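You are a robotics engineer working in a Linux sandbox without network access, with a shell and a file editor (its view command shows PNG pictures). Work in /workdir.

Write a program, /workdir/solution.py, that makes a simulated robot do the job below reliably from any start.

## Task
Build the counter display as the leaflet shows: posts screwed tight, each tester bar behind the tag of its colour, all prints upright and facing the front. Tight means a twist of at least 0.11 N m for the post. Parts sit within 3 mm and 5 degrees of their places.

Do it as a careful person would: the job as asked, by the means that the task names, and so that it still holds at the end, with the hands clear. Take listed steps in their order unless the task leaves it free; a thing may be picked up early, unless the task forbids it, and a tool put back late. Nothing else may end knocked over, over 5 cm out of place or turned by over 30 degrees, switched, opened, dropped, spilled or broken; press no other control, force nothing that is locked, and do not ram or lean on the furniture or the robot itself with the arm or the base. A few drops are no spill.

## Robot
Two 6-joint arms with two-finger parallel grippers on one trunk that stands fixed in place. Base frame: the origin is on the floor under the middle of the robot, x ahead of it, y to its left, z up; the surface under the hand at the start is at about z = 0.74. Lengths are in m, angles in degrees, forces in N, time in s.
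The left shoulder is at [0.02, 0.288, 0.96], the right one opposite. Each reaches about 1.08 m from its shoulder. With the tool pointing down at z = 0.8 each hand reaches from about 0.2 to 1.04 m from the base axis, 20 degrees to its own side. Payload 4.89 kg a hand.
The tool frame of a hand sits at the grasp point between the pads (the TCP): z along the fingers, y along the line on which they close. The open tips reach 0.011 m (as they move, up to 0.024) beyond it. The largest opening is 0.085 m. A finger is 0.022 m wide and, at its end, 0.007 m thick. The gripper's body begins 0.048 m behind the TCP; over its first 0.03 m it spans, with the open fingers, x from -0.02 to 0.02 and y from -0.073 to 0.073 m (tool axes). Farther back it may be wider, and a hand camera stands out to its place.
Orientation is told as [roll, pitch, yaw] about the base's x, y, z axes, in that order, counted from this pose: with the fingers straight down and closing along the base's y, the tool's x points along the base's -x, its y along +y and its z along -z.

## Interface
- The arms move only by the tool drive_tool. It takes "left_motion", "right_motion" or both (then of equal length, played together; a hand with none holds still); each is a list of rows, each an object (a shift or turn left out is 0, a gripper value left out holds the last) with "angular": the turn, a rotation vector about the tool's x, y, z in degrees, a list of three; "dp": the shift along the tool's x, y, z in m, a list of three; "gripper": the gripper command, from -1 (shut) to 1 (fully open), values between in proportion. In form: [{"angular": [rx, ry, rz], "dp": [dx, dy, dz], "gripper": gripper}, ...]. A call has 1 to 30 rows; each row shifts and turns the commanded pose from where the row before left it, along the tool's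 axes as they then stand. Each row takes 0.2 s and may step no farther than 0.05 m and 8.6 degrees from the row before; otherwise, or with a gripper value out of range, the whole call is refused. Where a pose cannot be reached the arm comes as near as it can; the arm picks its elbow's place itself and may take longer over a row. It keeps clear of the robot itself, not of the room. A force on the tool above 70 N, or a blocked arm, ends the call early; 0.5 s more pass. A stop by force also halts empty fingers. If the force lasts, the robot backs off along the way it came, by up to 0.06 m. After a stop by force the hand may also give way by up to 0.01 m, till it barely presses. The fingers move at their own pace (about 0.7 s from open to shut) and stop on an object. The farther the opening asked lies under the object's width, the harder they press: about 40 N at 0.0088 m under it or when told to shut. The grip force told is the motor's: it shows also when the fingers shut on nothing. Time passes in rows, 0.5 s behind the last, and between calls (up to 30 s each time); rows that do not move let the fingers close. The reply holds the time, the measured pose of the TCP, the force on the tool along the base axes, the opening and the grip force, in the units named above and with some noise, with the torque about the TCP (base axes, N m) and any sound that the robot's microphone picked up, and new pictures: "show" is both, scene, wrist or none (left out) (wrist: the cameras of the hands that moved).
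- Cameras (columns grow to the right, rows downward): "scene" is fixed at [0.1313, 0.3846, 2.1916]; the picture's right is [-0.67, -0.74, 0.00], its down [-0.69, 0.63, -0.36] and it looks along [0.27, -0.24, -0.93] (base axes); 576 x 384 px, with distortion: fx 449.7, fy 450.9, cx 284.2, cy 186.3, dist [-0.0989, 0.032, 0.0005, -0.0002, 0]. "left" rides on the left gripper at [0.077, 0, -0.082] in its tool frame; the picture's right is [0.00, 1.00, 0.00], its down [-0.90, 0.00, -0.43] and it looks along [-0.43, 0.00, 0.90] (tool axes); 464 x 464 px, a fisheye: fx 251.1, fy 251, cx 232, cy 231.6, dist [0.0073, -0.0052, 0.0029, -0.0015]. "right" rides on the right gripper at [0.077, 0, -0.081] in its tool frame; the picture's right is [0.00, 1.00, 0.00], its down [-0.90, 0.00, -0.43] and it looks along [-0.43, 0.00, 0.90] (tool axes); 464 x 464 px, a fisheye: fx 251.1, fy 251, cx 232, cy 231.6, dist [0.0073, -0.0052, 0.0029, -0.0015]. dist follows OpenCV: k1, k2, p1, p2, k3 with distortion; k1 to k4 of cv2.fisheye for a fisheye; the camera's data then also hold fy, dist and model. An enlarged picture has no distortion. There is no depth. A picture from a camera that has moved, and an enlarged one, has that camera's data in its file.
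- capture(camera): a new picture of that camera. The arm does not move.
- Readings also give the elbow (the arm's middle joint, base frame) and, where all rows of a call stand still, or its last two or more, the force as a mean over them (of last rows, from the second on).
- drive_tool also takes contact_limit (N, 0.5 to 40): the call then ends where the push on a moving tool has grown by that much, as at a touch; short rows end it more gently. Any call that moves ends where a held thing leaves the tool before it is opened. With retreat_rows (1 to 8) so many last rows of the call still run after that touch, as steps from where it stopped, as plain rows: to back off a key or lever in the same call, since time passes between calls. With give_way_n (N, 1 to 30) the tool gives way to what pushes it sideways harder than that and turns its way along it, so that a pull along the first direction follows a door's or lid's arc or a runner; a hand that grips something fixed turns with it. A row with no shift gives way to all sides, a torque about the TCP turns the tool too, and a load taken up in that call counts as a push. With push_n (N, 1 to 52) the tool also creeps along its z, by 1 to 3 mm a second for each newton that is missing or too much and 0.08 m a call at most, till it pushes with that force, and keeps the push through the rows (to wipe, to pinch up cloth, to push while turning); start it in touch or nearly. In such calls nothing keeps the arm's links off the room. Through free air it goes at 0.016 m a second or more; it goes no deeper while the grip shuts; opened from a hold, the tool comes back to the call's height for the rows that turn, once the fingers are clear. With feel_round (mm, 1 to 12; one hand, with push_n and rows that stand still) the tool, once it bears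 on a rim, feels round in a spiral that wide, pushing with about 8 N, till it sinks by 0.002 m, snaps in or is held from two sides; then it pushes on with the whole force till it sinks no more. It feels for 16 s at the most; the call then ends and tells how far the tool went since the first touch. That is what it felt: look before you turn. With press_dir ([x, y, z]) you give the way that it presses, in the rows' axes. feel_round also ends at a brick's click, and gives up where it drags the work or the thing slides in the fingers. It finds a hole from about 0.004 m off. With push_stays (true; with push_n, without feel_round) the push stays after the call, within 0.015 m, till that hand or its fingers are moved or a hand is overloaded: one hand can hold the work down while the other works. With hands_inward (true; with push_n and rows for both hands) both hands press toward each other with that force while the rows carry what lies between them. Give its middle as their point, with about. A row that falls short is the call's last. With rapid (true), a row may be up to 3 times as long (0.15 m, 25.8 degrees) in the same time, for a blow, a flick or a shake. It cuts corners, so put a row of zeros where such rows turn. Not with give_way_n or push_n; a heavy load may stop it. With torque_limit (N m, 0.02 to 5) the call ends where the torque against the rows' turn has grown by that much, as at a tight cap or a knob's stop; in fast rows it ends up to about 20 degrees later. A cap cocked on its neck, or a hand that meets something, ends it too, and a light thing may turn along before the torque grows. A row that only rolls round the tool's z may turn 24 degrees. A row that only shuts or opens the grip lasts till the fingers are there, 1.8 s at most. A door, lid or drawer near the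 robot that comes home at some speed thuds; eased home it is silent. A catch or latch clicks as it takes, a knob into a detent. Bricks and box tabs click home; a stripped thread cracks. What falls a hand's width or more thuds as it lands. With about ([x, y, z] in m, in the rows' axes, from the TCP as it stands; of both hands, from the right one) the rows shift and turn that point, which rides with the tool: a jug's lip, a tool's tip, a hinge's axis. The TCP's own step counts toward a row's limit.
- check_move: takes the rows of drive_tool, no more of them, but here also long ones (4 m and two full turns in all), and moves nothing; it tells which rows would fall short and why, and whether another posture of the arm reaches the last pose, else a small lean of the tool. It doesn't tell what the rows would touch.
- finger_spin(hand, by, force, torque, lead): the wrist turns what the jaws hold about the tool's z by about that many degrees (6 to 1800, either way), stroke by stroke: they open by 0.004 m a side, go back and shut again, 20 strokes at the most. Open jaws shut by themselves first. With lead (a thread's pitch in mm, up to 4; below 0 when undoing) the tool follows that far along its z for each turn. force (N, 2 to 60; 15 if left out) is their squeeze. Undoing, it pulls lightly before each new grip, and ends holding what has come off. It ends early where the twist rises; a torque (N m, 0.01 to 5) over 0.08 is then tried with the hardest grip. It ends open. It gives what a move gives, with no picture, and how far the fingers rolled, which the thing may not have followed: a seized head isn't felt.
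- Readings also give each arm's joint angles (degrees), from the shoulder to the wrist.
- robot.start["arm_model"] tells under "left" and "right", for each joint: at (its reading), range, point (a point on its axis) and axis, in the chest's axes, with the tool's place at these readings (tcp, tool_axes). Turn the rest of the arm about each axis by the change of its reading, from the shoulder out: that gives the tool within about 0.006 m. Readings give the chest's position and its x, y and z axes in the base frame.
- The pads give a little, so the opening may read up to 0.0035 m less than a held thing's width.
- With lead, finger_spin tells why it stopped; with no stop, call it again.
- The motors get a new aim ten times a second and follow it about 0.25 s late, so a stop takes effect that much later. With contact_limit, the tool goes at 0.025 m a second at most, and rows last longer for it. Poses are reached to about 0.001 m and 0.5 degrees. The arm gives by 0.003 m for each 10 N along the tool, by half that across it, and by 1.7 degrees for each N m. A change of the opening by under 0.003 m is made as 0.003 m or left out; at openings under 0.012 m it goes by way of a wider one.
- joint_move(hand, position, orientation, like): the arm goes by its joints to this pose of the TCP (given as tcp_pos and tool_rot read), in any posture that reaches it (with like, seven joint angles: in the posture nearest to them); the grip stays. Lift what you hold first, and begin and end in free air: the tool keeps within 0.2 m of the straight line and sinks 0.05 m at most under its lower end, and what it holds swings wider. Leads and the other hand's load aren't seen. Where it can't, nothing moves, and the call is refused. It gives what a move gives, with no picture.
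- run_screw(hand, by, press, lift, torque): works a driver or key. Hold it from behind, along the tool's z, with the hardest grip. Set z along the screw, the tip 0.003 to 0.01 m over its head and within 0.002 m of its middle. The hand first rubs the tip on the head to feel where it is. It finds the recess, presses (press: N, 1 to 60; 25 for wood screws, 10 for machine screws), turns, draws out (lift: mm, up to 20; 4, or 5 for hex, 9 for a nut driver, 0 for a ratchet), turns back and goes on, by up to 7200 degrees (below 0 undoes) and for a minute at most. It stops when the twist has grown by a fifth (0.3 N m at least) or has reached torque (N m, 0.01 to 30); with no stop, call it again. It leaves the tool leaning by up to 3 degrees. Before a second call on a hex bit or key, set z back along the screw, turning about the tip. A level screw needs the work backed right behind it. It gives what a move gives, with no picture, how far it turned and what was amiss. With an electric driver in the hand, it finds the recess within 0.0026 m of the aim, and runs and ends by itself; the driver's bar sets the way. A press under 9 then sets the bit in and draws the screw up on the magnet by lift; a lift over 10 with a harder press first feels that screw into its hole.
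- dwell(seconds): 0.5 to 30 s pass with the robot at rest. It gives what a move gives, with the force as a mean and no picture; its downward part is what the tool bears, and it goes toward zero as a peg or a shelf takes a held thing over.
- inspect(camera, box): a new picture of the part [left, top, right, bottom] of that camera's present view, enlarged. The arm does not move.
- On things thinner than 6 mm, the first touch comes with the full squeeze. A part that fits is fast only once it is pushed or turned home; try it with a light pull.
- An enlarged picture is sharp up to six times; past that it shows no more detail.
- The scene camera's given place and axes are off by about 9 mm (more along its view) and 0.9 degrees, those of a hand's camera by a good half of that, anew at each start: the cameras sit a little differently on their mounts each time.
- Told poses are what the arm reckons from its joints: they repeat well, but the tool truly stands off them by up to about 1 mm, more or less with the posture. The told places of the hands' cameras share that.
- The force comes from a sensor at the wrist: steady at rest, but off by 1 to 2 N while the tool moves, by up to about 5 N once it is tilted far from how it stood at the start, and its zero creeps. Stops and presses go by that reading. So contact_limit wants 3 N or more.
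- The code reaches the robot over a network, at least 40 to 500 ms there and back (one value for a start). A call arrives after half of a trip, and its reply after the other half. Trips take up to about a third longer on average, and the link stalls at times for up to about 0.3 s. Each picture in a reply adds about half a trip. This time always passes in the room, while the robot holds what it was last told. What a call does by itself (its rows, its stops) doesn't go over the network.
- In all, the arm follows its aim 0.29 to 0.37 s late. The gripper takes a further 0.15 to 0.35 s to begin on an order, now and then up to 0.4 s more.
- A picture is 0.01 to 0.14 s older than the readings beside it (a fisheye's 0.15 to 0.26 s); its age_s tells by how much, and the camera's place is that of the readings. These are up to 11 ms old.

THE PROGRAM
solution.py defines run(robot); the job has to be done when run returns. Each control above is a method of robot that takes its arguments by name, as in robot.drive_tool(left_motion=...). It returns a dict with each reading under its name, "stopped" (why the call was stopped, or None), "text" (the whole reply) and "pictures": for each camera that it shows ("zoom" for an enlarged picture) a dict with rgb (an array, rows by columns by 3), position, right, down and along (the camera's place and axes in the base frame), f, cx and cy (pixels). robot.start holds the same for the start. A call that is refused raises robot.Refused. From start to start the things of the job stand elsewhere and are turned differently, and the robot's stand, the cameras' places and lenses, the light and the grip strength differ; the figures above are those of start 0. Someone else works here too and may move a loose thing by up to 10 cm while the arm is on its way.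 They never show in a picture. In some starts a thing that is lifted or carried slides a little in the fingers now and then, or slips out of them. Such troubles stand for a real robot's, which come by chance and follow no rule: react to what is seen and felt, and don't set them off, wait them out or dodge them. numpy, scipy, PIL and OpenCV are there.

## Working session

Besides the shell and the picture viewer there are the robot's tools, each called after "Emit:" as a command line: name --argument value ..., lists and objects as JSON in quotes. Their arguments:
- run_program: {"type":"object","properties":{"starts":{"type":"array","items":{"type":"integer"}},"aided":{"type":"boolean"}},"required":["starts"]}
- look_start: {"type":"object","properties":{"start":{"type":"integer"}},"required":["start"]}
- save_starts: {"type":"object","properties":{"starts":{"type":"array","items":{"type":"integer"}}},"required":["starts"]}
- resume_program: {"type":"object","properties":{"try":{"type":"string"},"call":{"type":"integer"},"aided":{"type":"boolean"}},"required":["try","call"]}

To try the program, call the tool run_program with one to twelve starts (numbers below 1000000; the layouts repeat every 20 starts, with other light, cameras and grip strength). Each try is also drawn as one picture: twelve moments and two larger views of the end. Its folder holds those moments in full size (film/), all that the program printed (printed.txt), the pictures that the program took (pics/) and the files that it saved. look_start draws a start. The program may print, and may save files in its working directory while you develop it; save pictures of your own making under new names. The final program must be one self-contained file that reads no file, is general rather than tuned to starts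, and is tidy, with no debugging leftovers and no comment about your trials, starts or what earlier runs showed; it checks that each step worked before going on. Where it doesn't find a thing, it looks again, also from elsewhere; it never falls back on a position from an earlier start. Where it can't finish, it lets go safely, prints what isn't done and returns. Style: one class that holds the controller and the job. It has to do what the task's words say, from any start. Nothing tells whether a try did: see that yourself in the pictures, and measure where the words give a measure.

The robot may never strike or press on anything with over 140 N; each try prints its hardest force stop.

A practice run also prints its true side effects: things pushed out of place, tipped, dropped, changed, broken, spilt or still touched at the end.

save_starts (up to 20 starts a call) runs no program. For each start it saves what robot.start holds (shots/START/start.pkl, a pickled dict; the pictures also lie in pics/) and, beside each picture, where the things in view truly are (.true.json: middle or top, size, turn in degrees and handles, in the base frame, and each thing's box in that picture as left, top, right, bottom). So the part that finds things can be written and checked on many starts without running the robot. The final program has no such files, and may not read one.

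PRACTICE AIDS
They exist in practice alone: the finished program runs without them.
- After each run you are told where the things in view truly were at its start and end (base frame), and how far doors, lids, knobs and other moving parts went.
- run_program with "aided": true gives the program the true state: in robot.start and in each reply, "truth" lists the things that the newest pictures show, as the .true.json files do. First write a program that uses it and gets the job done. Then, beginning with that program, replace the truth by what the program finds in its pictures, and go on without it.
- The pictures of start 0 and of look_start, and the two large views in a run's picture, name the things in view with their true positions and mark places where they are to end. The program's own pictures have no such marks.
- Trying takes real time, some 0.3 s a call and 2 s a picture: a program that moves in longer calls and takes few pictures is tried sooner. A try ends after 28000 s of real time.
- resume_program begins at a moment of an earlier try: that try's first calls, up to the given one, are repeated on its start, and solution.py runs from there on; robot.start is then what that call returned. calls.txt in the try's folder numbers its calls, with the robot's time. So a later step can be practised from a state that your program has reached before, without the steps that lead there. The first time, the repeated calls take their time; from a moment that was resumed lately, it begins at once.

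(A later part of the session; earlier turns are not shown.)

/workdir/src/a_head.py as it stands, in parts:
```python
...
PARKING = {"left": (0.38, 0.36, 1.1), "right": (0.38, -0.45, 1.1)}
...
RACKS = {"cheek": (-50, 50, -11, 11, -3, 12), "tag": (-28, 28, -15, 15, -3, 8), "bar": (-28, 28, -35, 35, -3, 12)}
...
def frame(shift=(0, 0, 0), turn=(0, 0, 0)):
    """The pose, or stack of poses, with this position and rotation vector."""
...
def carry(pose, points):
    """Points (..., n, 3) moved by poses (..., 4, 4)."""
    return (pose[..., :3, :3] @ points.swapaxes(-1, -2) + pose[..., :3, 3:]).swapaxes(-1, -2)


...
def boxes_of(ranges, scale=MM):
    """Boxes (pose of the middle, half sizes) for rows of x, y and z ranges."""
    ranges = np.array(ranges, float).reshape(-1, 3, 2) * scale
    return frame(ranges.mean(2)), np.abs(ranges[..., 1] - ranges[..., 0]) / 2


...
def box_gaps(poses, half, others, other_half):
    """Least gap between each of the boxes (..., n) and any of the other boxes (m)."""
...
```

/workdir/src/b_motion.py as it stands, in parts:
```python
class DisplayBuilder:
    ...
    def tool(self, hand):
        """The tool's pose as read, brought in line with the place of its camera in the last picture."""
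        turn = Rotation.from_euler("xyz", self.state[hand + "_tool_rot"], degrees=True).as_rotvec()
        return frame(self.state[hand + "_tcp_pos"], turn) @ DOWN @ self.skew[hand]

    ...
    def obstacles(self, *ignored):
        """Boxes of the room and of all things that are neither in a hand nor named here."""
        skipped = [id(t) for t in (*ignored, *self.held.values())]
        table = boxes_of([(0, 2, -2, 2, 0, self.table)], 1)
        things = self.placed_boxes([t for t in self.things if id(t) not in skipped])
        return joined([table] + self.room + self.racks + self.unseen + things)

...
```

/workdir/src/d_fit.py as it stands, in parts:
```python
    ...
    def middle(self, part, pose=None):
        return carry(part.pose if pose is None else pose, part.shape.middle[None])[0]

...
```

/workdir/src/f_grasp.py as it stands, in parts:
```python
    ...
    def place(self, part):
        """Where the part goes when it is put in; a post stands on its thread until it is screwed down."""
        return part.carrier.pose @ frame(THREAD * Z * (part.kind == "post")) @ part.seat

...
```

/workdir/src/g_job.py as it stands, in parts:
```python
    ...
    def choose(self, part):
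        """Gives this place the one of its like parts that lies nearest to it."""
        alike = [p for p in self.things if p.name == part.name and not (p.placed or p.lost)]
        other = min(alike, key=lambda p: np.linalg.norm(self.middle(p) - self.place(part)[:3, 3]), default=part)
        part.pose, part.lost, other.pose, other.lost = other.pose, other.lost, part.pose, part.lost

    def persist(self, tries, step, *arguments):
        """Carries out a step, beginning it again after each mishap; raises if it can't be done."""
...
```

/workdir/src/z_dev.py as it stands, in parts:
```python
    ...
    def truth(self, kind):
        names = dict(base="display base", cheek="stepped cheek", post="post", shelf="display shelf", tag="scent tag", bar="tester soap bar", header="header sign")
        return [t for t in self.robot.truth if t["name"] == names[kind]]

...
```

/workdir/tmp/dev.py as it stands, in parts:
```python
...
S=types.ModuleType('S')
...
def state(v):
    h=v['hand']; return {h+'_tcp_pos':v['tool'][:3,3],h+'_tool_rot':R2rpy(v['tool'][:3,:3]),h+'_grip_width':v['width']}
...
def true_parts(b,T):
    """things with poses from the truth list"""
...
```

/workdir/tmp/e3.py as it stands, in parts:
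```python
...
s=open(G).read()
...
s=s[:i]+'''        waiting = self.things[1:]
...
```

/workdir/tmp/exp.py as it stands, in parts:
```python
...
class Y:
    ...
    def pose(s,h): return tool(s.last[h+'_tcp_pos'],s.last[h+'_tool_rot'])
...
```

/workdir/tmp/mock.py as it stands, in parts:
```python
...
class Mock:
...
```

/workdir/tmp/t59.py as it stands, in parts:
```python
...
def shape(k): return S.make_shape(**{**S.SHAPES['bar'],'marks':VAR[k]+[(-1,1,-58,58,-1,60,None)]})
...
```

Emit:
run_program --starts '[160,162,164,165,166,168,169,171]' --aided true

```text
start 160: the program ran to its end; ended at 1496 s after 524 calls; force stops 0; side effects: none; picture: runs/032_start160/film.png
truly, at the start (base frame, m): stepped cheek middle [0.558, 0.281, 0.801], turned -91.0 degrees; stepped cheek middle [0.557, 0.234, 0.801], turned -91.0 degrees; display shelf middle [0.512, 0.472, 0.757], turned -176.0 degrees; tester soap bar middle [0.501, -0.224, 0.78], turned -89.0 degrees; scent tag middle [0.615, -0.324, 0.763], turned -89.0 degrees; tester soap bar middle [0.613, -0.223, 0.78], turned -89.0 degrees; scent tag middle [0.503, -0.325, 0.763], turned -89.0 degrees; display shelf middle [0.56, 0.355, 0.757], turned -1.0 degrees; tester soap bar middle [0.557, -0.223, 0.78], turned -89.0 degrees; scent tag middle [0.447, -0.326, 0.763], turned -89.0 degrees; tester soap bar middle [0.445, -0.225, 0.78], turned -89.0 degrees; scent tag middle [0.559, -0.324, 0.763], turned -89.0 degrees; header sign middle [0.787, -0.341, 0.785], turned -102.0 degrees; post middle [0.463, -0.393, 0.851], turned 91.0 degrees; post middle [0.543, -0.392, 0.851], turned 91.0 degrees; display base middle [0.593, 0.03, 0.756], turned -90.0 degrees
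truly, at the end (base frame, m): stepped cheek middle [0.572, -0.106, 0.797], turned -90.0 degrees; stepped cheek middle [0.572, 0.166, 0.797], turned -90.0 degrees; display shelf middle [0.608, 0.03, 0.843], turned -90.0 degrees; tester soap bar middle [0.547, 0.093, 0.81], turned -89.0 degrees; scent tag middle [0.515, 0.093, 0.794], turned -90.0 degrees; tester soap bar middle [0.546, -0.035, 0.81], turned -90.0 degrees; scent tag middle [0.516, -0.035, 0.794], turned -90.0 degrees; display shelf middle [0.536, 0.029, 0.783], turned -90.0 degrees; tester soap bar middle [0.619, 0.094, 0.87], turned -90.0 degrees; scent tag middle [0.588, 0.093, 0.854], turned -90.0 degrees; tester soap bar middle [0.62, -0.034, 0.87], turned -90.0 degrees; scent tag middle [0.588, -0.034, 0.854], turned -90.0 degrees; header sign middle [0.676, 0.03, 0.994], turned -90.0 degrees; post middle [0.676, -0.08, 0.861], turned 69.0 degrees; post middle [0.675, 0.14, 0.861], turned 65.0 degrees; shelf board middle [0.56, 0.349, 0.75], turned -91.0 degrees
cpu 191 mem 378 pecks 24  TROUBLE the header doesn't sit in its place

start 162: the program ran to its end; ended at 1511 s after 491 calls; force stops 0; side effects: none; picture: runs/032_start162/film.png
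truly, at the start (base frame, m): stepped cheek middle [0.657, 0.226, 0.801], turned -88.0 degrees; stepped cheek middle [0.659, 0.179, 0.801], turned -88.0 degrees; display shelf middle [0.605, 0.409, 0.757], turned -13.0 degrees; tester soap bar middle [0.599, -0.272, 0.78], turned -89.0 degrees; scent tag middle [0.713, -0.371, 0.763], turned -89.0 degrees; tester soap bar middle [0.711, -0.27, 0.78], turned -89.0 degrees; scent tag middle [0.601, -0.373, 0.763], turned -89.0 degrees; display shelf middle [0.655, 0.3, 0.757], turned 2.0 degrees; tester soap bar middle [0.655, -0.271, 0.78], turned -89.0 degrees; scent tag middle [0.545, -0.374, 0.763], turned -89.0 degrees; tester soap bar middle [0.543, -0.273, 0.78], turned -89.0 degrees; scent tag middle [0.657, -0.372, 0.763], turned -89.0 degrees; header sign middle [0.84, -0.301, 0.792], turned -44.0 degrees; post middle [0.562, -0.441, 0.851], turned 91.0 degrees; post middle [0.642, -0.439, 0.851], turned 91.0 degrees; goods board middle [0.659, -0.331, 0.751], turned -89.0 degrees
truly, at the end (base frame, m): stepped cheek middle [0.671, -0.157, 0.797], turned -90.0 degrees; stepped cheek middle [0.671, 0.115, 0.797], turned -90.0 degrees; display shelf middle [0.708, -0.021, 0.843], turned -90.0 degrees; tester soap bar middle [0.645, 0.043, 0.81], turned -89.0 degrees; scent tag middle [0.614, 0.042, 0.794], turned -90.0 degrees; tester soap bar middle [0.646, -0.085, 0.81], turned -90.0 degrees; scent tag middle [0.615, -0.086, 0.794], turned -89.0 degrees; display shelf middle [0.634, -0.021, 0.783], turned -90.0 degrees; tester soap bar middle [0.72, 0.044, 0.87], turned -90.0 degrees; scent tag middle [0.688, 0.043, 0.854], turned -90.0 degrees; tester soap bar middle [0.72, -0.085, 0.87], turned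 -90.0 degrees; scent tag middle [0.688, -0.085, 0.854], turned -90.0 degrees; header sign middle [0.776, -0.022, 0.994], turned -90.0 degrees; post middle [0.775, -0.131, 0.861], turned 104.0 degrees; post middle [0.775, 0.089, 0.861], turned 126.0 degrees
truly, parts that move: room door lever turns from 0 (shut) to 40 (open) degrees: -0 at the start, -0 to -0 on the way, -0 at the end
cpu 183 mem 346 pecks 24

start 164: the program ran to its end; ended at 1366 s after 481 calls; force stops 0; side effects: none; picture: runs/032_start164/film.png
truly, at the start (base frame, m): stepped cheek middle [0.565, 0.234, 0.801], turned -93.0 degrees; stepped cheek middle [0.562, 0.187, 0.801], turned -93.0 degrees; display shelf middle [0.59, 0.387, 0.757], turned -1.0 degrees; tester soap bar middle [0.499, -0.275, 0.78], turned -90.0 degrees; scent tag middle [0.611, -0.376, 0.763], turned -90.0 degrees; tester soap bar middle [0.611, -0.275, 0.78], turned -90.0 degrees; scent tag middle [0.499, -0.376, 0.763], turned -90.0 degrees; display shelf middle [0.426, 0.198, 0.757], turned -93.0 degrees; tester soap bar middle [0.555, -0.275, 0.78], turned -90.0 degrees; scent tag middle [0.443, -0.376, 0.763], turned -90.0 degrees; tester soap bar middle [0.443, -0.275, 0.78], turned -90.0 degrees; scent tag middle [0.555, -0.376, 0.763], turned -90.0 degrees; header sign middle [0.768, -0.362, 0.791], turned -168.0 degrees; post middle [0.458, -0.443, 0.851], turned 90.0 degrees; post middle [0.538, -0.443, 0.851], turned 90.0 degrees; display base middle [0.593, -0.02, 0.756], turned -90.0 degrees
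truly, at the end (base frame, m): stepped cheek middle [0.571, -0.157, 0.797], turned -90.0 degrees; stepped cheek middle [0.571, 0.115, 0.797], turned -90.0 degrees; display shelf middle [0.607, -0.021, 0.843], turned -90.0 degrees; tester soap bar middle [0.544, 0.043, 0.81], turned -90.0 degrees; scent tag middle [0.514, 0.043, 0.794], turned -90.0 degrees; tester soap bar middle [0.546, -0.086, 0.81], turned -90.0 degrees; scent tag middle [0.514, -0.085, 0.794], turned -90.0 degrees; display shelf middle [0.534, -0.021, 0.783], turned -90.0 degrees; tester soap bar middle [0.617, 0.042, 0.87], turned -90.0 degrees; scent tag middle [0.587, 0.042, 0.854], turned -91.0 degrees; tester soap bar middle [0.618, -0.086, 0.87], turned -90.0 degrees; scent tag middle [0.587, -0.085, 0.854], turned -90.0 degrees; header sign middle [0.675, -0.022, 0.994], turned -90.0 degrees; post middle [0.675, -0.131, 0.861], turned 95.0 degrees; post middle [0.675, 0.089, 0.861], turned 65.0 degrees; shelf board middle [0.568, 0.302, 0.75], turned -93.0 degrees
cpu 183 mem 381 pecks 18

start 165: the program ran to its end; ended at 1356 s after 463 calls; force stops 0; side effects: none; picture: runs/032_start165/film.png
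truly, at the start (base frame, m): stepped cheek middle [0.694, 0.261, 0.801], turned -87.0 degrees; stepped cheek middle [0.696, 0.214, 0.801], turned -87.0 degrees; display shelf middle [0.685, 0.423, 0.757], turned 3.0 degrees; tester soap bar middle [0.649, -0.275, 0.78], turned -90.0 degrees; scent tag middle [0.761, -0.376, 0.763], turned -90.0 degrees; tester soap bar middle [0.761, -0.275, 0.78], turned -90.0 degrees; scent tag middle [0.649, -0.376, 0.763], turned -90.0 degrees; display shelf middle [0.69, 0.335, 0.757], turned 3.0 degrees; tester soap bar middle [0.705, -0.275, 0.78], turned -90.0 degrees; scent tag middle [0.593, -0.376, 0.763], turned -90.0 degrees; tester soap bar middle [0.593, -0.275, 0.78], turned -90.0 degrees; scent tag middle [0.705, -0.376, 0.763], turned -90.0 degrees; header sign middle [0.941, -0.301, 0.785], turned -93.0 degrees; post middle [0.608, -0.443, 0.851], turned 90.0 degrees; post middle [0.688, -0.443, 0.851], turned 90.0 degrees; display base middle [0.743, -0.02, 0.756], turned -90.0 degrees
truly, at the end (base frame, m): stepped cheek middle [0.721, -0.156, 0.797], turned -90.0 degrees; stepped cheek middle [0.722, 0.116, 0.797], turned -90.0 degrees; display shelf middle [0.757, -0.02, 0.843], turned -90.0 degrees; tester soap bar middle [0.696, 0.043, 0.81], turned -90.0 degrees; scent tag middle [0.665, 0.043, 0.794], turned -90.0 degrees; tester soap bar middle [0.695, -0.085, 0.81], turned -90.0 degrees; scent tag middle [0.665, -0.085, 0.794], turned -90.0 degrees; display shelf middle [0.685, -0.021, 0.783], turned -90.0 degrees; tester soap bar middle [0.768, 0.044, 0.87], turned -90.0 degrees; scent tag middle [0.737, 0.044, 0.854], turned -90.0 degrees; tester soap bar middle [0.769, -0.084, 0.87], turned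 -90.0 degrees; scent tag middle [0.737, -0.084, 0.854], turned -90.0 degrees; header sign middle [0.824, -0.02, 0.994], turned -90.0 degrees; post middle [0.825, -0.13, 0.861], turned 93.0 degrees; post middle [0.825, 0.09, 0.861], turned 91.0 degrees
truly, parts that move: room door lever turns from 0 (shut) to 40 (open) degrees: -0 at the start, -0 to -0 on the way, -0 at the end
cpu 172 mem 345 pecks 17

start 166: the program ran to its end; ended at 1434 s after 476 calls; force stops 0; side effects: none; picture: runs/032_start166/film.png
truly, at the start (base frame, m): stepped cheek middle [0.569, 0.344, 0.801], turned -83.0 degrees; stepped cheek middle [0.574, 0.298, 0.801], turned -83.0 degrees; display shelf middle [0.548, 0.505, 0.757], turned 7.0 degrees; tester soap bar middle [0.502, -0.167, 0.78], turned -90.0 degrees; scent tag middle [0.613, -0.269, 0.763], turned -90.0 degrees; tester soap bar middle [0.614, -0.168, 0.78], turned -90.0 degrees; scent tag middle [0.501, -0.268, 0.763], turned -90.0 degrees; display shelf middle [0.559, 0.418, 0.757], turned 7.0 degrees; tester soap bar middle [0.558, -0.167, 0.78], turned -90.0 degrees; scent tag middle [0.445, -0.268, 0.763], turned -90.0 degrees; tester soap bar middle [0.446, -0.167, 0.78], turned -90.0 degrees; scent tag middle [0.557, -0.268, 0.763], turned -90.0 degrees; header sign middle [0.773, -0.175, 0.791], turned -155.0 degrees; post middle [0.46, -0.335, 0.851], turned 90.0 degrees; post middle [0.54, -0.335, 0.851], turned 90.0 degrees; display base middle [0.593, 0.08, 0.756], turned -90.0 degrees
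truly, at the end (base frame, m): stepped cheek middle [0.572, -0.056, 0.797], turned -90.0 degrees; stepped cheek middle [0.571, 0.216, 0.797], turned -90.0 degrees; display shelf middle [0.607, 0.08, 0.843], turned -90.0 degrees; tester soap bar middle [0.545, 0.144, 0.81], turned -90.0 degrees; scent tag middle [0.514, 0.144, 0.794], turned -89.0 degrees; tester soap bar middle [0.546, 0.016, 0.81], turned -90.0 degrees; scent tag middle [0.514, 0.015, 0.794], turned -89.0 degrees; display shelf middle [0.534, 0.08, 0.783], turned -90.0 degrees; tester soap bar middle [0.619, 0.145, 0.87], turned -90.0 degrees; scent tag middle [0.587, 0.144, 0.854], turned -90.0 degrees; tester soap bar middle [0.618, 0.017, 0.87], turned -90.0 degrees; scent tag middle [0.588, 0.016, 0.854], turned -90.0 degrees; header sign middle [0.674, 0.08, 0.994], turned -90.0 degrees; post middle [0.675, -0.029, 0.861], turned 64.0 degrees; post middle [0.675, 0.191, 0.861], turned 72.0 degrees; shelf board middle [0.56, 0.412, 0.75], turned -83.0 degrees
cpu 178 mem 344 pecks 18

start 168: the program ran to its end; ended at 749 s after 231 calls; force stops 0; side effects: show post is still touched; picture: runs/032_start168/film.png
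truly, at the start (base frame, m): stepped cheek middle [0.653, 0.318, 0.801], turned -92.0 degrees; stepped cheek middle [0.652, 0.271, 0.801], turned -92.0 degrees; display shelf middle [0.658, 0.48, 0.757], turned -2.0 degrees; tester soap bar middle [0.599, -0.175, 0.78], turned -90.0 degrees; scent tag middle [0.711, -0.276, 0.763], turned -90.0 degrees; tester soap bar middle [0.711, -0.175, 0.78], turned -90.0 degrees; scent tag middle [0.599, -0.276, 0.763], turned -90.0 degrees; display shelf middle [0.655, 0.392, 0.757], turned -2.0 degrees; tester soap bar middle [0.655, -0.175, 0.78], turned -90.0 degrees; scent tag middle [0.543, -0.276, 0.763], turned -90.0 degrees; tester soap bar middle [0.543, -0.175, 0.78], turned -90.0 degrees; scent tag middle [0.655, -0.276, 0.763], turned -90.0 degrees; header sign middle [0.896, -0.258, 0.749], turned 95.0 degrees; post middle [0.558, -0.343, 0.851], turned 90.0 degrees; post middle [0.638, -0.343, 0.851], turned 90.0 degrees; goods board middle [0.658, -0.235, 0.751], turned -90.0 degrees
truly, at the end (base frame, m): stepped cheek middle [0.672, -0.056, 0.797], turned -90.0 degrees; stepped cheek middle [0.671, 0.217, 0.797], turned -90.0 degrees; display shelf middle [0.658, 0.48, 0.757], turned -2.0 degrees; tester soap bar middle [0.599, -0.175, 0.78], turned -90.0 degrees; scent tag middle [0.711, -0.276, 0.763], turned -90.0 degrees; tester soap bar middle [0.711, -0.175, 0.78], turned -90.0 degrees; display shelf middle [0.655, 0.392, 0.757], turned -2.0 degrees; tester soap bar middle [0.655, -0.175, 0.78], turned -90.0 degrees; tester soap bar middle [0.543, -0.175, 0.78], turned -90.0 degrees; scent tag middle [0.655, -0.276, 0.763], turned -90.0 degrees; header sign middle [0.896, -0.258, 0.749],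 turned 95.0 degrees; post middle [0.558, -0.343, 0.851], turned 90.0 degrees; post middle [0.611, 0.003, 0.915], turned 0.0 degrees; goods board middle [0.658, -0.235, 0.751], turned -90.0 degrees; display base middle [0.693, 0.08, 0.756], turned -90.0 degrees; shelf board middle [0.655, 0.386, 0.75], turned -92.0 degrees
Stopped: no free way for the left hand. Not done: post, post, shelf, shelf, mint tag, rose tag, charcoal tag, oat tag, mint bar, rose bar, charcoal bar, oat bar, header
The right hand stays where it is: the right hand was stopped on its way.
cpu 200 mem 384 pecks 4  !stop right stopped in row 27 (right hand): the held thing left the tool [-0.001 -0. -0.005] [0.002 0.011 -0.] [0.772, 0.1908, 0.9741] [-0.5, -15.3, 30.5]  TROUBLE the post has left the fingers  TROUBLE no hand could take the post where it lay  TROUBLE no free way for the left hand  TROUBLE no free way for the left hand  TROUBLE no free way for the left hand

start 169: the program ran to its end; ended at 1326 s after 464 calls; force stops 0; side effects: none; picture: runs/032_start169/film.png
truly, at the start (base frame, m): stepped cheek middle [0.529, 0.236, 0.801], turned -92.0 degrees; stepped cheek middle [0.528, 0.189, 0.801], turned -92.0 degrees; display shelf middle [0.564, 0.426, 0.757], turned 0.0 degrees; tester soap bar middle [0.499, -0.274, 0.78], turned -90.0 degrees; scent tag middle [0.611, -0.375, 0.763], turned -90.0 degrees; tester soap bar middle [0.611, -0.274, 0.78], turned -90.0 degrees; scent tag middle [0.499, -0.375, 0.763], turned -90.0 degrees; display shelf middle [0.532, 0.31, 0.757], turned -2.0 degrees; tester soap bar middle [0.555, -0.274, 0.78], turned -90.0 degrees; scent tag middle [0.443, -0.375, 0.763], turned -90.0 degrees; tester soap bar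 middle [0.443, -0.274, 0.78], turned -90.0 degrees; scent tag middle [0.555, -0.375, 0.763], turned -90.0 degrees; header sign middle [0.823, -0.246, 0.785], turned 97.0 degrees; post middle [0.458, -0.442, 0.851], turned 90.0 degrees; post middle [0.538, -0.442, 0.851], turned 90.0 degrees; display base middle [0.593, -0.02, 0.756], turned -90.0 degrees
truly, at the end (base frame, m): stepped cheek middle [0.572, -0.156, 0.797], turned -90.0 degrees; stepped cheek middle [0.572, 0.116, 0.797], turned -90.0 degrees; display shelf middle [0.608, -0.02, 0.843], turned -90.0 degrees; tester soap bar middle [0.545, 0.044, 0.81], turned -90.0 degrees; scent tag middle [0.514, 0.043, 0.794], turned -90.0 degrees; tester soap bar middle [0.545, -0.085, 0.81], turned -90.0 degrees; scent tag middle [0.514, -0.085, 0.794], turned -89.0 degrees; display shelf middle [0.534, -0.02, 0.783], turned -90.0 degrees; tester soap bar middle [0.62, 0.044, 0.87], turned -90.0 degrees; scent tag middle [0.588, 0.044, 0.854], turned -90.0 degrees; tester soap bar middle [0.619, -0.084, 0.87], turned -90.0 degrees; scent tag middle [0.587, -0.084, 0.854], turned -90.0 degrees; header sign middle [0.676, -0.02, 0.994], turned -90.0 degrees; post middle [0.676, -0.13, 0.861], turned 64.0 degrees; post middle [0.676, 0.09, 0.861], turned 99.0 degrees; shelf board middle [0.531, 0.304, 0.75], turned -92.0 degrees
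cpu 172 mem 344 pecks 18

start 171: the program ran to its end; ended at 1574 s after 490 calls; force stops 0; side effects: none; picture: runs/032_start171/film.png
truly, at the start (base frame, m): stepped cheek middle [0.613, 0.299, 0.801], turned -91.0 degrees; stepped cheek middle [0.612, 0.252, 0.801], turned -91.0 degrees; display shelf middle [0.615, 0.461, 0.757], turned -1.0 degrees; tester soap bar middle [0.548, -0.223, 0.78], turned -87.0 degrees; scent tag middle [0.665, -0.318, 0.763], turned -87.0 degrees; tester soap bar middle [0.659, -0.217, 0.78], turned -87.0 degrees; scent tag middle [0.553, -0.324, 0.763], turned -87.0 degrees; display shelf middle [0.614, 0.373, 0.757], turned -1.0 degrees; tester soap bar middle [0.603, -0.22, 0.78], turned -87.0 degrees; scent tag middle [0.497, -0.327, 0.763], turned -87.0 degrees; tester soap bar middle [0.492, -0.226, 0.78], turned -87.0 degrees; scent tag middle [0.609, -0.321, 0.763], turned -87.0 degrees; header sign middle [0.767, -0.324, 0.793], turned 59.0 degrees; post middle [0.515, -0.393, 0.851], turned 93.0 degrees; post middle [0.595, -0.389, 0.851], turned 93.0 degrees; goods board middle [0.61, -0.28, 0.751], turned -87.0 degrees
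truly, at the end (base frame, m): stepped cheek middle [0.622, -0.106, 0.797], turned -90.0 degrees; stepped cheek middle [0.622, 0.167, 0.797], turned -90.0 degrees; display shelf middle [0.658, 0.031, 0.843], turned -90.0 degrees; tester soap bar middle [0.596, 0.094, 0.81], turned -90.0 degrees; scent tag middle [0.565, 0.093, 0.794], turned -89.0 degrees; tester soap bar middle [0.596, -0.034, 0.81], turned -90.0 degrees; scent tag middle [0.565, -0.035, 0.794], turned -90.0 degrees; display shelf middle [0.585, 0.03, 0.783], turned -90.0 degrees; tester soap bar middle [0.668, 0.095, 0.87], turned -90.0 degrees; scent tag middle [0.638, 0.094, 0.854], turned -90.0 degrees; tester soap bar middle [0.669, -0.033, 0.87], turned -90.0 degrees; scent tag middle [0.637, -0.034, 0.854], turned -90.0 degrees; header sign middle [0.726, 0.03, 0.994], turned -90.0 degrees; post middle [0.726, -0.08, 0.861], turned 76.0 degrees; post middle [0.726, 0.14, 0.861], turned 136.0 degrees; shelf board middle [0.614, 0.367, 0.75], turned -91.0 degrees
cpu 183 mem 379 pecks 21
```

```bash
cd /workdir; sed -n '/== post/,$p' runs/032_start168/log.txt | cut -c1-190; sed -n '/== header/,$p' runs/032_start160/log.txt | cut -c1-150; tail -22 runs/032_start168/calls.txt | cut -c1-200
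```

```text
 362 == post
 386  plan post right cost 0.6 width 0.022 along [0.26 0. -0.97] [-4. 0. 178.]
 394  follow post 0.72 [-0. 0.2 -0.1] [-0. -0.2 0.1] | err [0.8 0.4 1.6] y90.0 t0
 402  shut right 0.0218 19.6 [0.3, -0.1, 0.3]
 411  !stop right stopped in row 27 (right hand): the held thing left the tool [-0.001 -0. -0.005] [0.002 0.011 -0.] [0.772, 0.1908, 0.9741] [-0.5, -15.3, 30.5]
 411  TROUBLE the post has left the fingers
 413  !cramped right
 433  unmoved 360 0.8
 464  trace post 0.50 2903 [822.1 246.2 750.8] [3.2 124.1 123.8] | err [0.1 0.2 -0.2] y-5.0 t90
 464  DRAG post left [17. -42. 0.] [0.5 -0. -0.87]
 518  TROUBLE no hand could take the post where it lay
 544  unmoved 360 0.8
 576  trace post 0.44 8899 [839.2 216.1 752.1] [4.5 -126.8 -127.1] | err [0.2 0.1 1.1] y2.0 t90
 576  plan post right cost 15.3 width 0.022 along [-0.71 0. 0.71] [16. 0. 14.]
 609  follow post 0.38 [-0.3 -0.7 1.4] [-0.1 0.1 0.1] | err [-0. -0.6 2.4] y2.0 t90
 616  shut right 0.0218 19.6 [-0.1, 1.4, -0.6]
 618  hold post 0.36 [0.2 0.2 -0.5] [-0.3 -0.1 0.2] | err [0.1 -0.5 2.1] y2.0 t90
 627  hold post 0.42 [0. 0.2 0.4] [0.1 0.1 -0.2] | err [0. -0.5 2.1] y38.0 t90
 632  !cramped left
 636  !cramped left
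 640  TROUBLE no free way for the left hand
 643  hold post 0.41 [0.1 0.1 -0.2] [-0.1 -0.1 -0.1] | err [0.1 -0.4 1.9] y38.0 t90
 648  hold post 0.41 [-0.4 -0.1 -0.] [0.5 -0.3 0.2] | err [-0.1 -0.4 1.5] y39.0 t90
 652  !cramped left
 656  !cramped left
 660  TROUBLE no free way for the left hand
 663  hold post 0.41 [0.5 -0.1 -0.3] [-0.2 -0.2 -0.3] | err [0.5 -0.5 1.2] y39.0 t90
 668  hold post 0.41 [-0.2 0.1 0.2] [-0. -0. -0.] | err [0.2 -0.4 1.6] y39.0 t90
 671  !cramped left
 675  !cramped left
 679  TROUBLE no free way for the left hand
 682  hold post 0.40 [-0.2 -0.2 0.] [-0.1 0.1 0.1] | err [0.1 -0.6 1.7] y39.0 t90
 687  hold post 0.40 [0.1 -0.1 -0.1] [-0. -0. 0.] | err [-0.2 -0.9 2.4] y39.0 t90
 690  !cramped left
 695  !cramped left
 700  TROUBLE no free way for the left hand
 703  hold post 0.40 [-0.3 0.5 -0.3] [-0. -0.1 -0.] | err [-0.5 -0.4 2.1] y38.0 t90
 708  hold post 0.40 [-0.1 0. -0.1] [0.2 -0.3 -0.] | err [-0.5 -0.6 2.2] y38.0 t90
 711  !cramped left
 716  !cramped left
 720  TROUBLE no free way for the left hand
 723  hold post 0.41 [0.7 -0.5 0.4] [-0.2 -0.2 -0.1] | err [0.2 -1.1 1.6] y38.0 t90
 727  hold post 0.40 [-0.3 -0.1 0.1] [0.1 -0.1 0.1] | err [-0.7 -1.5 2.1] y38.0 t90
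 731  !cramped left
 735  !cramped left
 739  TROUBLE no free way for the left hand
 749  !stop right stopped in row 25 (right hand): the arm was blocked (forearm [0.004 -0.002 -0.128] [0.003 0.003 0.001] [0.5937, -0.0875, 0.9154] [-89.3, -1.0, 135.9]
1356 == header
1371  plan header right cost 0.3 width 0.006 along [0. -0. -1.] [0. 0. 86.]
1379  follow header 0.64 [-0.3 0.6 -0.4] [-0.6 0.5 -0.] | err [-0.4 -0.6 1.9] y-102.0 t0
1385  shut right 0.0061 36.9 [0.9, -0.1, 0.0]
1398  hold header 0.44 [-0.5 -1.5 -1.9] [1. -0.1 -0.2] | err [-0. -0.9 2.] y90.0 t1
1398  follow base 0.49 [0.6 -1.2 0.5] [-0.1 -0.3 0.2] | err [0.9 -1. 0.6] y-90.0 t0
1401  hold header 0.36 [0.4 0.2 -0.6] [0.3 -0.1 -0.1] | err [-0.5 -1.6 1.4] y90.0 t1
1401  follow base 0.49 [0.2 0.3 0.2] [-0. -0.1 0.] | err [1.1 -0.7 0.8] y-90.0 t0
1412  peck [0. 0.] [0.4 -1.2 1.3] [-0.3, 0.1, 1.0]
1421  follow base 0.42 [-0.9 -0.8 0.3] [-0.1 0.1 -0.1] 
1421  seated header 0.45 0.62 [1. -0.2 -0.5] [0.3 -0.4 -179.8] | err [-1.3 -0.7 1.2] y90.0 t0
1427  follow base 0.56 [-0. -0.4 -0.2] [0.2 -0.1 -0.] 
1427  seated header 0.50 0.61 [1. 0.4 -0.6] [0.5 0. -179.9] | err [-1.1 -1.2 1.] y90.0 t0
1432  follow base 0.56 [-0.1 -0.9 -0.7] [-0. 0. -0.1] | err [1. -1.6 0.1] y-90.0 t0
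1432  seated header 0.51 0.70 [-0. -0.1 0.] [0.6 -0.6 -180.] | err [-0.7 -1. 0.4] y90.0 t0
1432  TROUBLE the header doesn't sit in its place
1432  plan header left cost 0.6 width 0.006 along [0. -0. -1.] [0. 0. 86.]
1450  follow header 0.64 [0.2 0.2 -0.8] [0.6 0.2 0.] | err [-0.5 -0.9 -0.4] y90.0 t0
1456  shut left 0.0061 36.6 [-1.1, 0.8, 0.8]
1467  hold header 0.37 [-1.7 0.6 -0.1] [0.1 -0.3 0.1] | err [-0.9 1.4 -0.4] y-89.0 t1
1467  follow base 0.51 [-0.8 0.7 -0.6] [-0. -0. -0.2] | err [0.3 0. 0.2] y-90.0 t0
1470  hold header 0.41 [-0.2 -0.5 0.] [0. 0.2 -0.1] | err [-1. 1.2 -0.] y-90.0 t0
1470  follow base 0.51 [0. -0.1 -0.1] [-0.1 -0. -0.] | err [0.4 -0.1 0.1] y-90.0 t0
1481  peck [0. 0.] [0.3 -0.3 -0.7] [-0.9, 0.7, 1.9]
1490  follow base 0.50 [0.2 0.3 -0.4] [-0. 0. 0.] | err [0.5 0.2 -0.3] y-90.0 t0
1490  seated header 0.67 0.53 [0.8 -0.7 -0.3] [-1. 0.1 179.9] | err [-1.3 1. -0.] y-90.0 t0
210 695.3 s drive_tool
211 699.6 s drive_tool
212 702.8 s drive_tool
213 703.1 s capture
214 703.6 s inspect
215 708.0 s drive_tool
216 708.3 s capture
217 708.8 s inspect
218 711.3 s drive_tool
219 715.7 s drive_tool
220 719.5 s drive_tool
221 722.6 s drive_tool
222 723.0 s capture
223 723.5 s inspect
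224 727.4 s drive_tool
225 727.8 s capture
226 728.4 s inspect
227 730.9 s drive_tool
228 735.2 s drive_tool
229 739.2 s drive_tool
230 742.5 s drive_tool
231 749.0 s drive_tool
```

View /workdir/runs/032_start168/film.png

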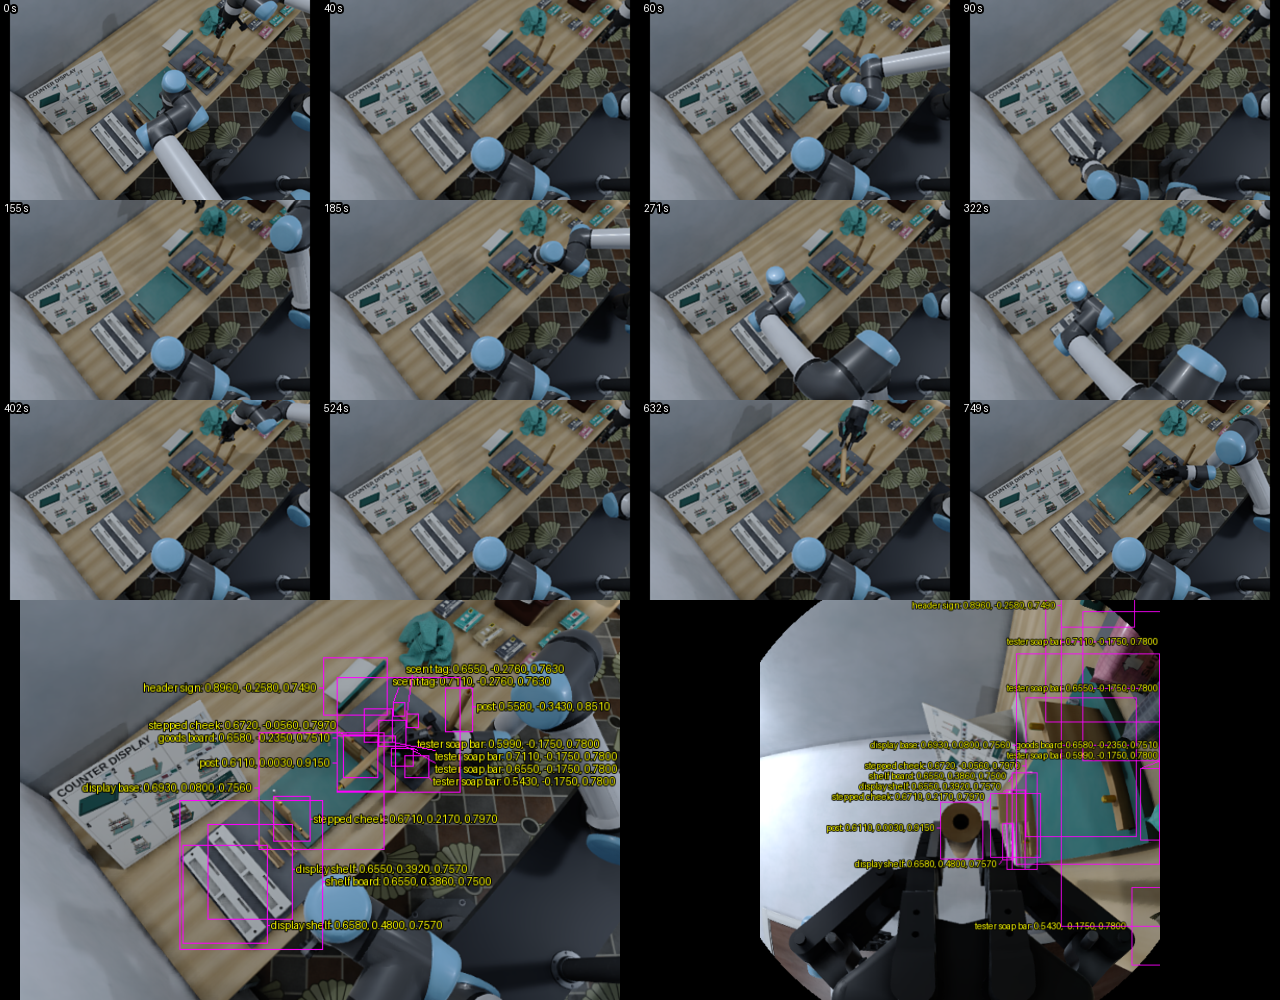

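```bash
cd /workdir/tmp; cat t11.py; grep "header" ../runs/032_start160/log.txt | head -3
```

```text
from dev import *
from mock import Mock,truth
import re
class B(S.DisplayBuilder):
    def keep(s,*a,**k): pass
    def finish(s): pass
    def error(s,*a): return ''
    def log(s,*a):
        t=' '.join(map(str,a))
        if 'plan' in t:
            m=re.search(r'plan (.*) (left|right) cost (\S+) .*width (\S+) along \[(.*?)\]',t); v=np.array(m[5].split(),float)
            if float(m[3])>.5 or s.verbose: s.out.append(f"{m[1]}:{m[2][0]}{m[3]}/{np.degrees(np.arccos(-v[2])):.0f}")
        elif 'TROUBLE' in t or '!stop' in t: s.out.append(t)
    def photograph(s,h,p=None): return NS(tool=s.tool(h))
    def sights(s,*a): return []
    DROP=0
    def search(s,part,sights,area,rests):
        if part.kind=="base": return s.bp,1
        for p in s.T:
            m=s.middle(p)
            if p.name==part.name and area[0]<m[0]<area[1] and area[2]<m[1]<area[3]: s.T=[q for q in s.T if q is not p]; return p.pose,1
        return None,0
    def calibrate(s,h,c): return len(s.viewpoints(h,S.carry(s.base.pose,s.base.shape.corners),.35,c))>2
    def refine(s,part,pose,*a): return pose,1
    def viewpoints(s,h,P,d,c,f=None,v=()):
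        V=super().viewpoints(h,P,d,c,f,v)
        if f is not None: s.side.append('%d'%(100*abs(S.unit(P.mean(0)-S.carry(V[0].tool,S.LENS[None])[0])@f)))
        return V
    def grip(s,h,w):
        super().grip(h,w or s.want); s.robot.st[h+'_finger_force']=0 if w else 40
    def shut_on(s,h,part,g,pose): s.want=g.width; super().shut_on(h,part,g,pose)
    def hand_over(s,*a): s.out.append('HANDOVER'); super().hand_over(*a)
for i in map(int,sys.argv[1:]):
    m=Mock(i); m.Refused=KeyError; m.finger_spin=lambda **k:{**m.st,'stopped':'rose to the torque'}; t=time.time()
    b=B(m); b.verbose=0; b.out=[]; b.side=[]; b.T=true_parts(b,truth(i)); b.bp=S.frame(np.array([p for p in b.T if p.name=='oat bar'][0].truth['centre'])*[1,1,0]+[.15,.255,.74])
    b.build(); print(i,b.bp[:2,3],m.calls,m.rows,round(time.time()-t),*b.out[:12],*b.side,flush=True)
 133  search header astray 0.52 [786.8 -342.1 785.3] [0.3 -0.1 -11.7]
 154  closer header 0.55 [786.8 -342.1 787.4] [-0.7 -1.3 168.2]
1356 == header
```

```bash
cd /workdir/tmp; cat t52.py | head -60
```

```text
from dev import *
def prepare(run):
    global R,b
    R=records(run); b=builder(R); b.log=lambda *a: print(*a); return R,b
def setup(name,mid,rv,k=0):
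    r=[r for r in R if r['name']=='approach'][0]; restore(b,r)
    racked=[(p.pose,*S.boxes_of([S.RACKS[p.kind]])) for p in b.things if p.kind in S.RACKS]; b.racks=[(p@x,h) for p,x,h in racked]
    r=[r for r in R if r['name']=='again' and r['part']==name][k]
    p=[p for p in restore(b,r) if not p.placed][0]
    o=S.frame(b.base.pose[:3,3]); b.wall=o[1,3]+.62; ko=S.boxes_of(S.KEEP_OUT); b.room[1:]=[(o@ko[0],ko[1])]
    for h in S.SIDE: b.state.update(state(dict(hand=h,tool=S.frame(S.PARKING[h])@S.DOWN,width=.085))); b.skew[h]=np.eye(4)
    p.pose=S.frame(np.array(mid)/1000,np.radians(rv))@S.frame(-p.shape.middle); p.lost=False
    return p
def attempt(p):
    b.drag=lambda p:0
    t=time.time()
    try: b.plan_pick(p); print('%.1fs'%(time.time()-t)); return
    except RuntimeError as e: print(e)
    print('%.1fs'%(time.time()-t)); t=time.time()
    try: h,tool,sh=b.plan_drag(p); print('drag',h,tool[:3,2],tool[:3,1],tool[:3,3],sh*1000)
    except RuntimeError as e: print(e)
    print('%.1fs'%(time.time()-t))
if __name__=='__main__':
    prepare('029_start112'); print(b.base.pose)
    for a in [('mint tag',(735.8,-207.4,751.8),(100.6,45.6,-97.2)),('rose tag',(684.6,-208.4,751.1),(37,88.8,-32.8)),('rose tag',(681,-228.4,772.1),(43.6,-98.9,-99.1)),('rose tag',(685.7,-222.8,771.5),(77.8,42.6,14.2))]:
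        p=setup(*a); print(p.name,len(b.grasps[p.kind]),b.base.pose[:3,3],b.table); attempt(p)
```

```bash
cd /workdir/tmp; cat mock.py; cat t53.py; grep -n "749\|blocked" ../runs/032_start168/calls.txt | head -3
```

```text
import pickle,numpy as np,time,copy,importlib,sys,os
from m7 import truth
from lib import rpy2R,R2rpy,Rot
class Mock:
    def __init__(s,i):
        s.start=pickle.load(open(f'/workdir/shots/{i}/start.pkl','rb')); s.start['truth']=truth(i); s.st=dict(s.start); s.st['stopped']=None; s.calls=0; s.rows=0
    def drive_tool(s,**k):
        s.st=dict(s.st); s.calls+=1
        for h in('left','right'):
            rows=k.get(h+'_motion')
            if not rows: continue
            assert len(rows)<=30; s.rows+=len(rows)
            p=np.array(s.st[h+'_tcp_pos']);R=rpy2R(s.st[h+'_tool_rot'])
            for r in rows:
                assert np.linalg.norm(r.get('dp',0))<=.05 and np.linalg.norm(r.get('angular',0))<=8.6
                p=p+R@r.get('dp',[0,0,0]); R=R@Rot.from_rotvec(r.get('angular',[0,0,0]),degrees=True).as_matrix()
                if 'gripper' in r: s.st[h+'_grip_width']=.0425*(r['gripper']+1)
            s.st[h+'_tcp_pos']=p.tolist(); s.st[h+'_tool_rot']=R2rpy(R).tolist()
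        return s.st
    def capture(s,camera): return s.st
    def inspect(s,camera,box):
        assert min(box)>=0 and max(box)<=464; s.box=box
        if getattr(s,'verbose',0): print(' zoom',camera,box,np.round(s.st[camera+'_tcp_pos'],2),np.round(s.st[camera+'_tool_rot']))
        return {'pictures':{'zoom':s.start['pictures'][camera]}}
import t52; from t52 import *
R,b=prepare(sys.argv[1]); name=sys.argv[2]; N=int(sys.argv[3]); b.log=lambda *a:0; b.drag=lambda p:0
p=setup(name,(0,0,0),(0,0,0)); rng=np.random.default_rng(1); home=[r for r in R if r['name']=='before' and r['part']==name][0]['pose']
for q in b.things:
    if q is not p and getattr(q,'pose',None) is not None and not q.placed and q.pose[2,2]<.9 and q.kind!='header': q.lost=True
a,c=home[:3,3],b.place(p)[:3,3]; res=[]; obs=b.obstacles(p)
while len(res)<N:
    u=rng.random()**1.5; m=a+u*(c-a)+rng.normal(size=3)*.035
    pose=S.frame(turn=rng.random()*7*S.Z)@S.frame(turn=S.Y*np.pi/2*rng.choice([-1,1]))@S.frame(-p.shape.middle)
    pose[:3,3]+=m; pose[2,3]+=b.table+.006-S.carry(pose,p.shape.corners)[:,2].min()
    if S.box_gaps((pose@p.shape.boxes[0])[None],p.shape.boxes[1],*obs).min()<0: continue
    p.pose=pose; p.tried=[]; t=time.time()
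    try: h,g,_=b.plan_pick(p); k='pick %.0f'%(g.width*1e3)
    except RuntimeError:
        try: sh=b.plan_drag(p)[2]; k='drag %.0f'%(np.linalg.norm(sh)*1e3)
        except RuntimeError: k='NONE'
    res.append(k)
    if k[0]!='p': print(k,((b.middle(p)-b.base.pose[:3,3])*1e3).round(),np.degrees(np.arctan2(pose[1,1],pose[0,1])).round(),'%.0fs'%(time.time()-t),flush=True)
import collections; print(collections.Counter(res))
231:231 749.0 s drive_tool
```

```bash
cd /workdir/tmp; cat > t74.py <<'E'
from dev import *
from mock import Mock,truth
import collections
_mg=S.make_grasps; cache={}
S.make_grasps=lambda shape,ways: cache.setdefault(id(ways),None) or cache.__setitem__(id(ways),_mg(shape,ways)) or cache[id(ways)]
class B(S.DisplayBuilder):
    def keep(s,*a,**k): pass
    def error(s,*a): return ''
    def log(s,*a):
        t=' '.join(map(str,a))
        if s.verbose: print(t)
        if 'TROUBLE' in t or '!' in t or 'DRAG' in t or 'ASIDE' in t: s.out.append(t.strip()[:50])
    def close_views(s,h,p): return []
    def follow(s,*a): return True
    def follow_hold(s,*a): return True
    def watch(s,p): pass
    def locate(s,p): p.lost=False
    def read_print(s,*a): return True
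    def lower_in(s,*a): return True
    def screw_down(s,*a): pass
    def seated(s,hand,part,r): part.pose,part.placed=part.carrier.pose@part.seat,True; return [1]
    def grip(s,h,w):
        super().grip(h,w or s.want); s.robot.st[h+'_finger_force']=0 if w else 40
    def drag(s,p): s.want=0.001; super().drag(p)
    def shut_on(s,h,part,g,pose): s.want=g.width; super().shut_on(h,part,g,pose)
    def hand_over(s,*a): s.out.append('HANDOVER'); super().hand_over(*a)
    def set_down(s,*a): s.out.append('SETDOWN'); super().set_down(*a)
def scene(seed,ks):
    rng=np.random.default_rng(seed); i=int(rng.integers(20)); k=int(rng.choice(ks))
    m=Mock(i); m.Refused=KeyError; b=B(m); b.verbose=0; b.out=[]
    T=true_parts(b,truth(i)); b.base.pose=S.frame(np.array([p for p in T if p.name=='oat bar'][0].truth['centre'])*[1,1,0]+[.15,.255,.74]); b.base.lost=False
    o=b.base.pose; b.wall=o[1,3]+.62; ko=S.boxes_of(S.KEEP_OUT); b.room[1:]=[(o@ko[0],ko[1])]
    for p in b.things[1:]:
        q=[q for q in T if q.name==p.name]
        if not q: p.pose=o@S.frame([.2,-.25,0]); p.lost=False; continue
        q=q[0]; T=[x for x in T if x is not q]; p.pose,p.lost=q.pose,False
    b.racks=[(p.pose@x,h) for p in b.things if p.kind in S.RACKS for x,h in [S.boxes_of([S.RACKS[p.kind]])]]
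    for p in b.things[1:k]: b.choose(p); p.pose,p.placed=p.carrier.pose@p.seat,True
    p=b.things[k]; b.choose(p)
    for h in S.SIDE: m.st.update(state(dict(hand=h,tool=S.frame(S.PARKING[h])@S.DOWN,width=.085))); b.state=m.st; b.skew[h]=np.eye(4); b.aim[h]=b.tool(h)
    a,c=b.middle(p),b.place(p)[:3,3]; obs=b.obstacles(p)
    while 1:
        mid=a+rng.choice([0,1,rng.random(),rng.random()])*(c-a)+rng.normal(size=3)*(.03+.2*p.shape.size)
        rests=b.rests(p,True)[1:]; pose=S.frame(turn=rng.random()*7*S.Z)@rests[rng.integers(len(rests))]@S.frame(-p.shape.middle)
        pose[:3,3]+=mid; pose[2,3]+=b.table+.002-S.carry(pose,p.shape.corners)[:,2].min()
        if np.abs(b.middle(p,pose)-o[:3,3])[:2].max()<.1 or (np.abs(b.middle(p,pose)-o[:3,3])[:2]<[.104,.155]).all(): pose[2,3]+=.017
        if mid[0]>o[0,3]-.2 and S.box_gaps((pose@p.shape.boxes[0])[None],p.shape.boxes[1],*obs).min()>0: break
    p.pose,p.askew=pose,True
    return b,p,i
if __name__=='__main__':
  ks=eval(sys.argv[1]); C=collections.Counter()
  for seed in eval(sys.argv[2]):
    b,p,i=scene(seed,ks); b.verbose=len(sys.argv)>3; t=time.time(); at=((b.middle(p)-b.base.pose[:3,3])*1e3).round()
    try: b.persist(6,b.install,p); ok='ok'
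    except RuntimeError as e: ok='FAIL'
    C[p.kind,ok,'H'*('HANDOVER' in b.out)]+=1
    if ok!='ok' or set(b.out)-{'HANDOVER'}: print(seed,'L%d'%i,p.name,ok,at,'%.0fs'%(time.time()-t),*list(dict.fromkeys(b.out))[:7],flush=True)
  print(C)
E
(OMP_NUM_THREADS=1 timeout 500 python t74.py "[3,4]" "range(40)" > o0.txt 2>&1 &  OMP_NUM_THREADS=1 timeout 500 python t74.py "[1,2,5,6,15]" "range(40)" > o1.txt 2>&1; wait); cat o0.txt o1.txt | sed 's/  */ /g' | cut -c1-250
```

```text
0 L17 post ok [ -11. -458. 13.] 7s DRAG post right [14. 6. 0.] [ 0. 0. -1.] TROUBLE no hand could take the post where it lay
7 L18 post ok [ -58. -401. 13.] 7s HANDOVER !cramped right TROUBLE no free way for the right hand
all:479: UserWarning: Gimbal lock detected. Setting third angle to zero since it is not possible to uniquely determine all angles.
all:491: UserWarning: Gimbal lock detected. Setting third angle to zero since it is not possible to uniquely determine all angles.
15 L18 post ok [-128. -481. 13.] 19s DRAG post right [10. 23. 0.] [ 0. 0. -1.] TROUBLE no hand could take the post where it lay
18 L17 post ok [ -69. -467. 13.] 34s DRAG post right [111. 46. 0.] [ 0. 0. -1.] TROUBLE no hand could take the post where it lay
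31 L10 post ok [209. -24. 13.] 7s HANDOVER !cramped right TROUBLE no free way for the right hand
35 L2 post FAIL [99. 16. 30.] 4s HANDOVER !cramped right TROUBLE no free way for the right hand
Counter({('post', 'ok', ''): 36, ('post', 'ok', 'H'): 3, ('post', 'FAIL', 'H'): 1})
5 L13 header ok [194. -58. 11.] 12s DRAG header right [ 0. 15. 0.] [ 0. 0. -1.] !cramped right TROUBLE no free way for the right hand TROUBLE no hand could take the header where it lay HANDOVER
6 L8 shelf FAIL [-23. 14. 28.] 6s HANDOVER !cramped left TROUBLE no free way for the left hand
7 L18 shelf FAIL [-43. 490. 30.] 14s DRAG shelf left [15. 0. 0.] [ 0. 0.26 -0.97] TROUBLE no hand could take the shelf where it lay DRAG shelf left [25. 0. 0.] [ 0. 0.26 -0.97] DRAG shelf left [45. 0. 0.] [ 0. 0.26 -0.97] DRAG shelf left [-70. 0. 0.]
9 L8 header ok [ 263. -279. 11.] 2s DRAG header right [-25. 0. 0.] [ 0. 0.26 -0 TROUBLE no hand could take the header where it lay HANDOVER
13 L17 header ok [ 280. -279. 11.] 4s DRAG header right [-70. 0. 0.] [ 0.26 -0. -0 TROUBLE no hand could take the header where it lay HANDOVER
17 L14 header ok [ 185. -286. 11.] 5s HANDOVER !cramped right TROUBLE no free way for the right hand
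26 L17 shelf FAIL [ 61. -38. 28.] 6s HANDOVER !cramped left TROUBLE no free way for the left hand
27 L0 shelf ok [-78. 513. 30.] 2s DRAG shelf left [-11. -11. -0.] [ 0. 0.26 -0.9 TROUBLE no hand could take the shelf where it lay HANDOVER
28 L13 header ok [ 352. -292. 11.] 3s DRAG header right [-42. 17. 0.] [ 0.5 -0. -0 TROUBLE no hand could take the header where it lay HANDOVER
37 L3 shelf ok [ 44. 457. 11.] 7s HANDOVER !cramped left TROUBLE no free way for the left hand
Counter({('shelf', 'ok', 'H'): 12, ('cheek', 'ok', ''): 10, ('header', 'ok', 'H'): 9, ('cheek', 'ok', 'H'): 6, ('shelf', 'FAIL', 'H'): 2, ('shelf', 'FAIL', ''): 1})
```

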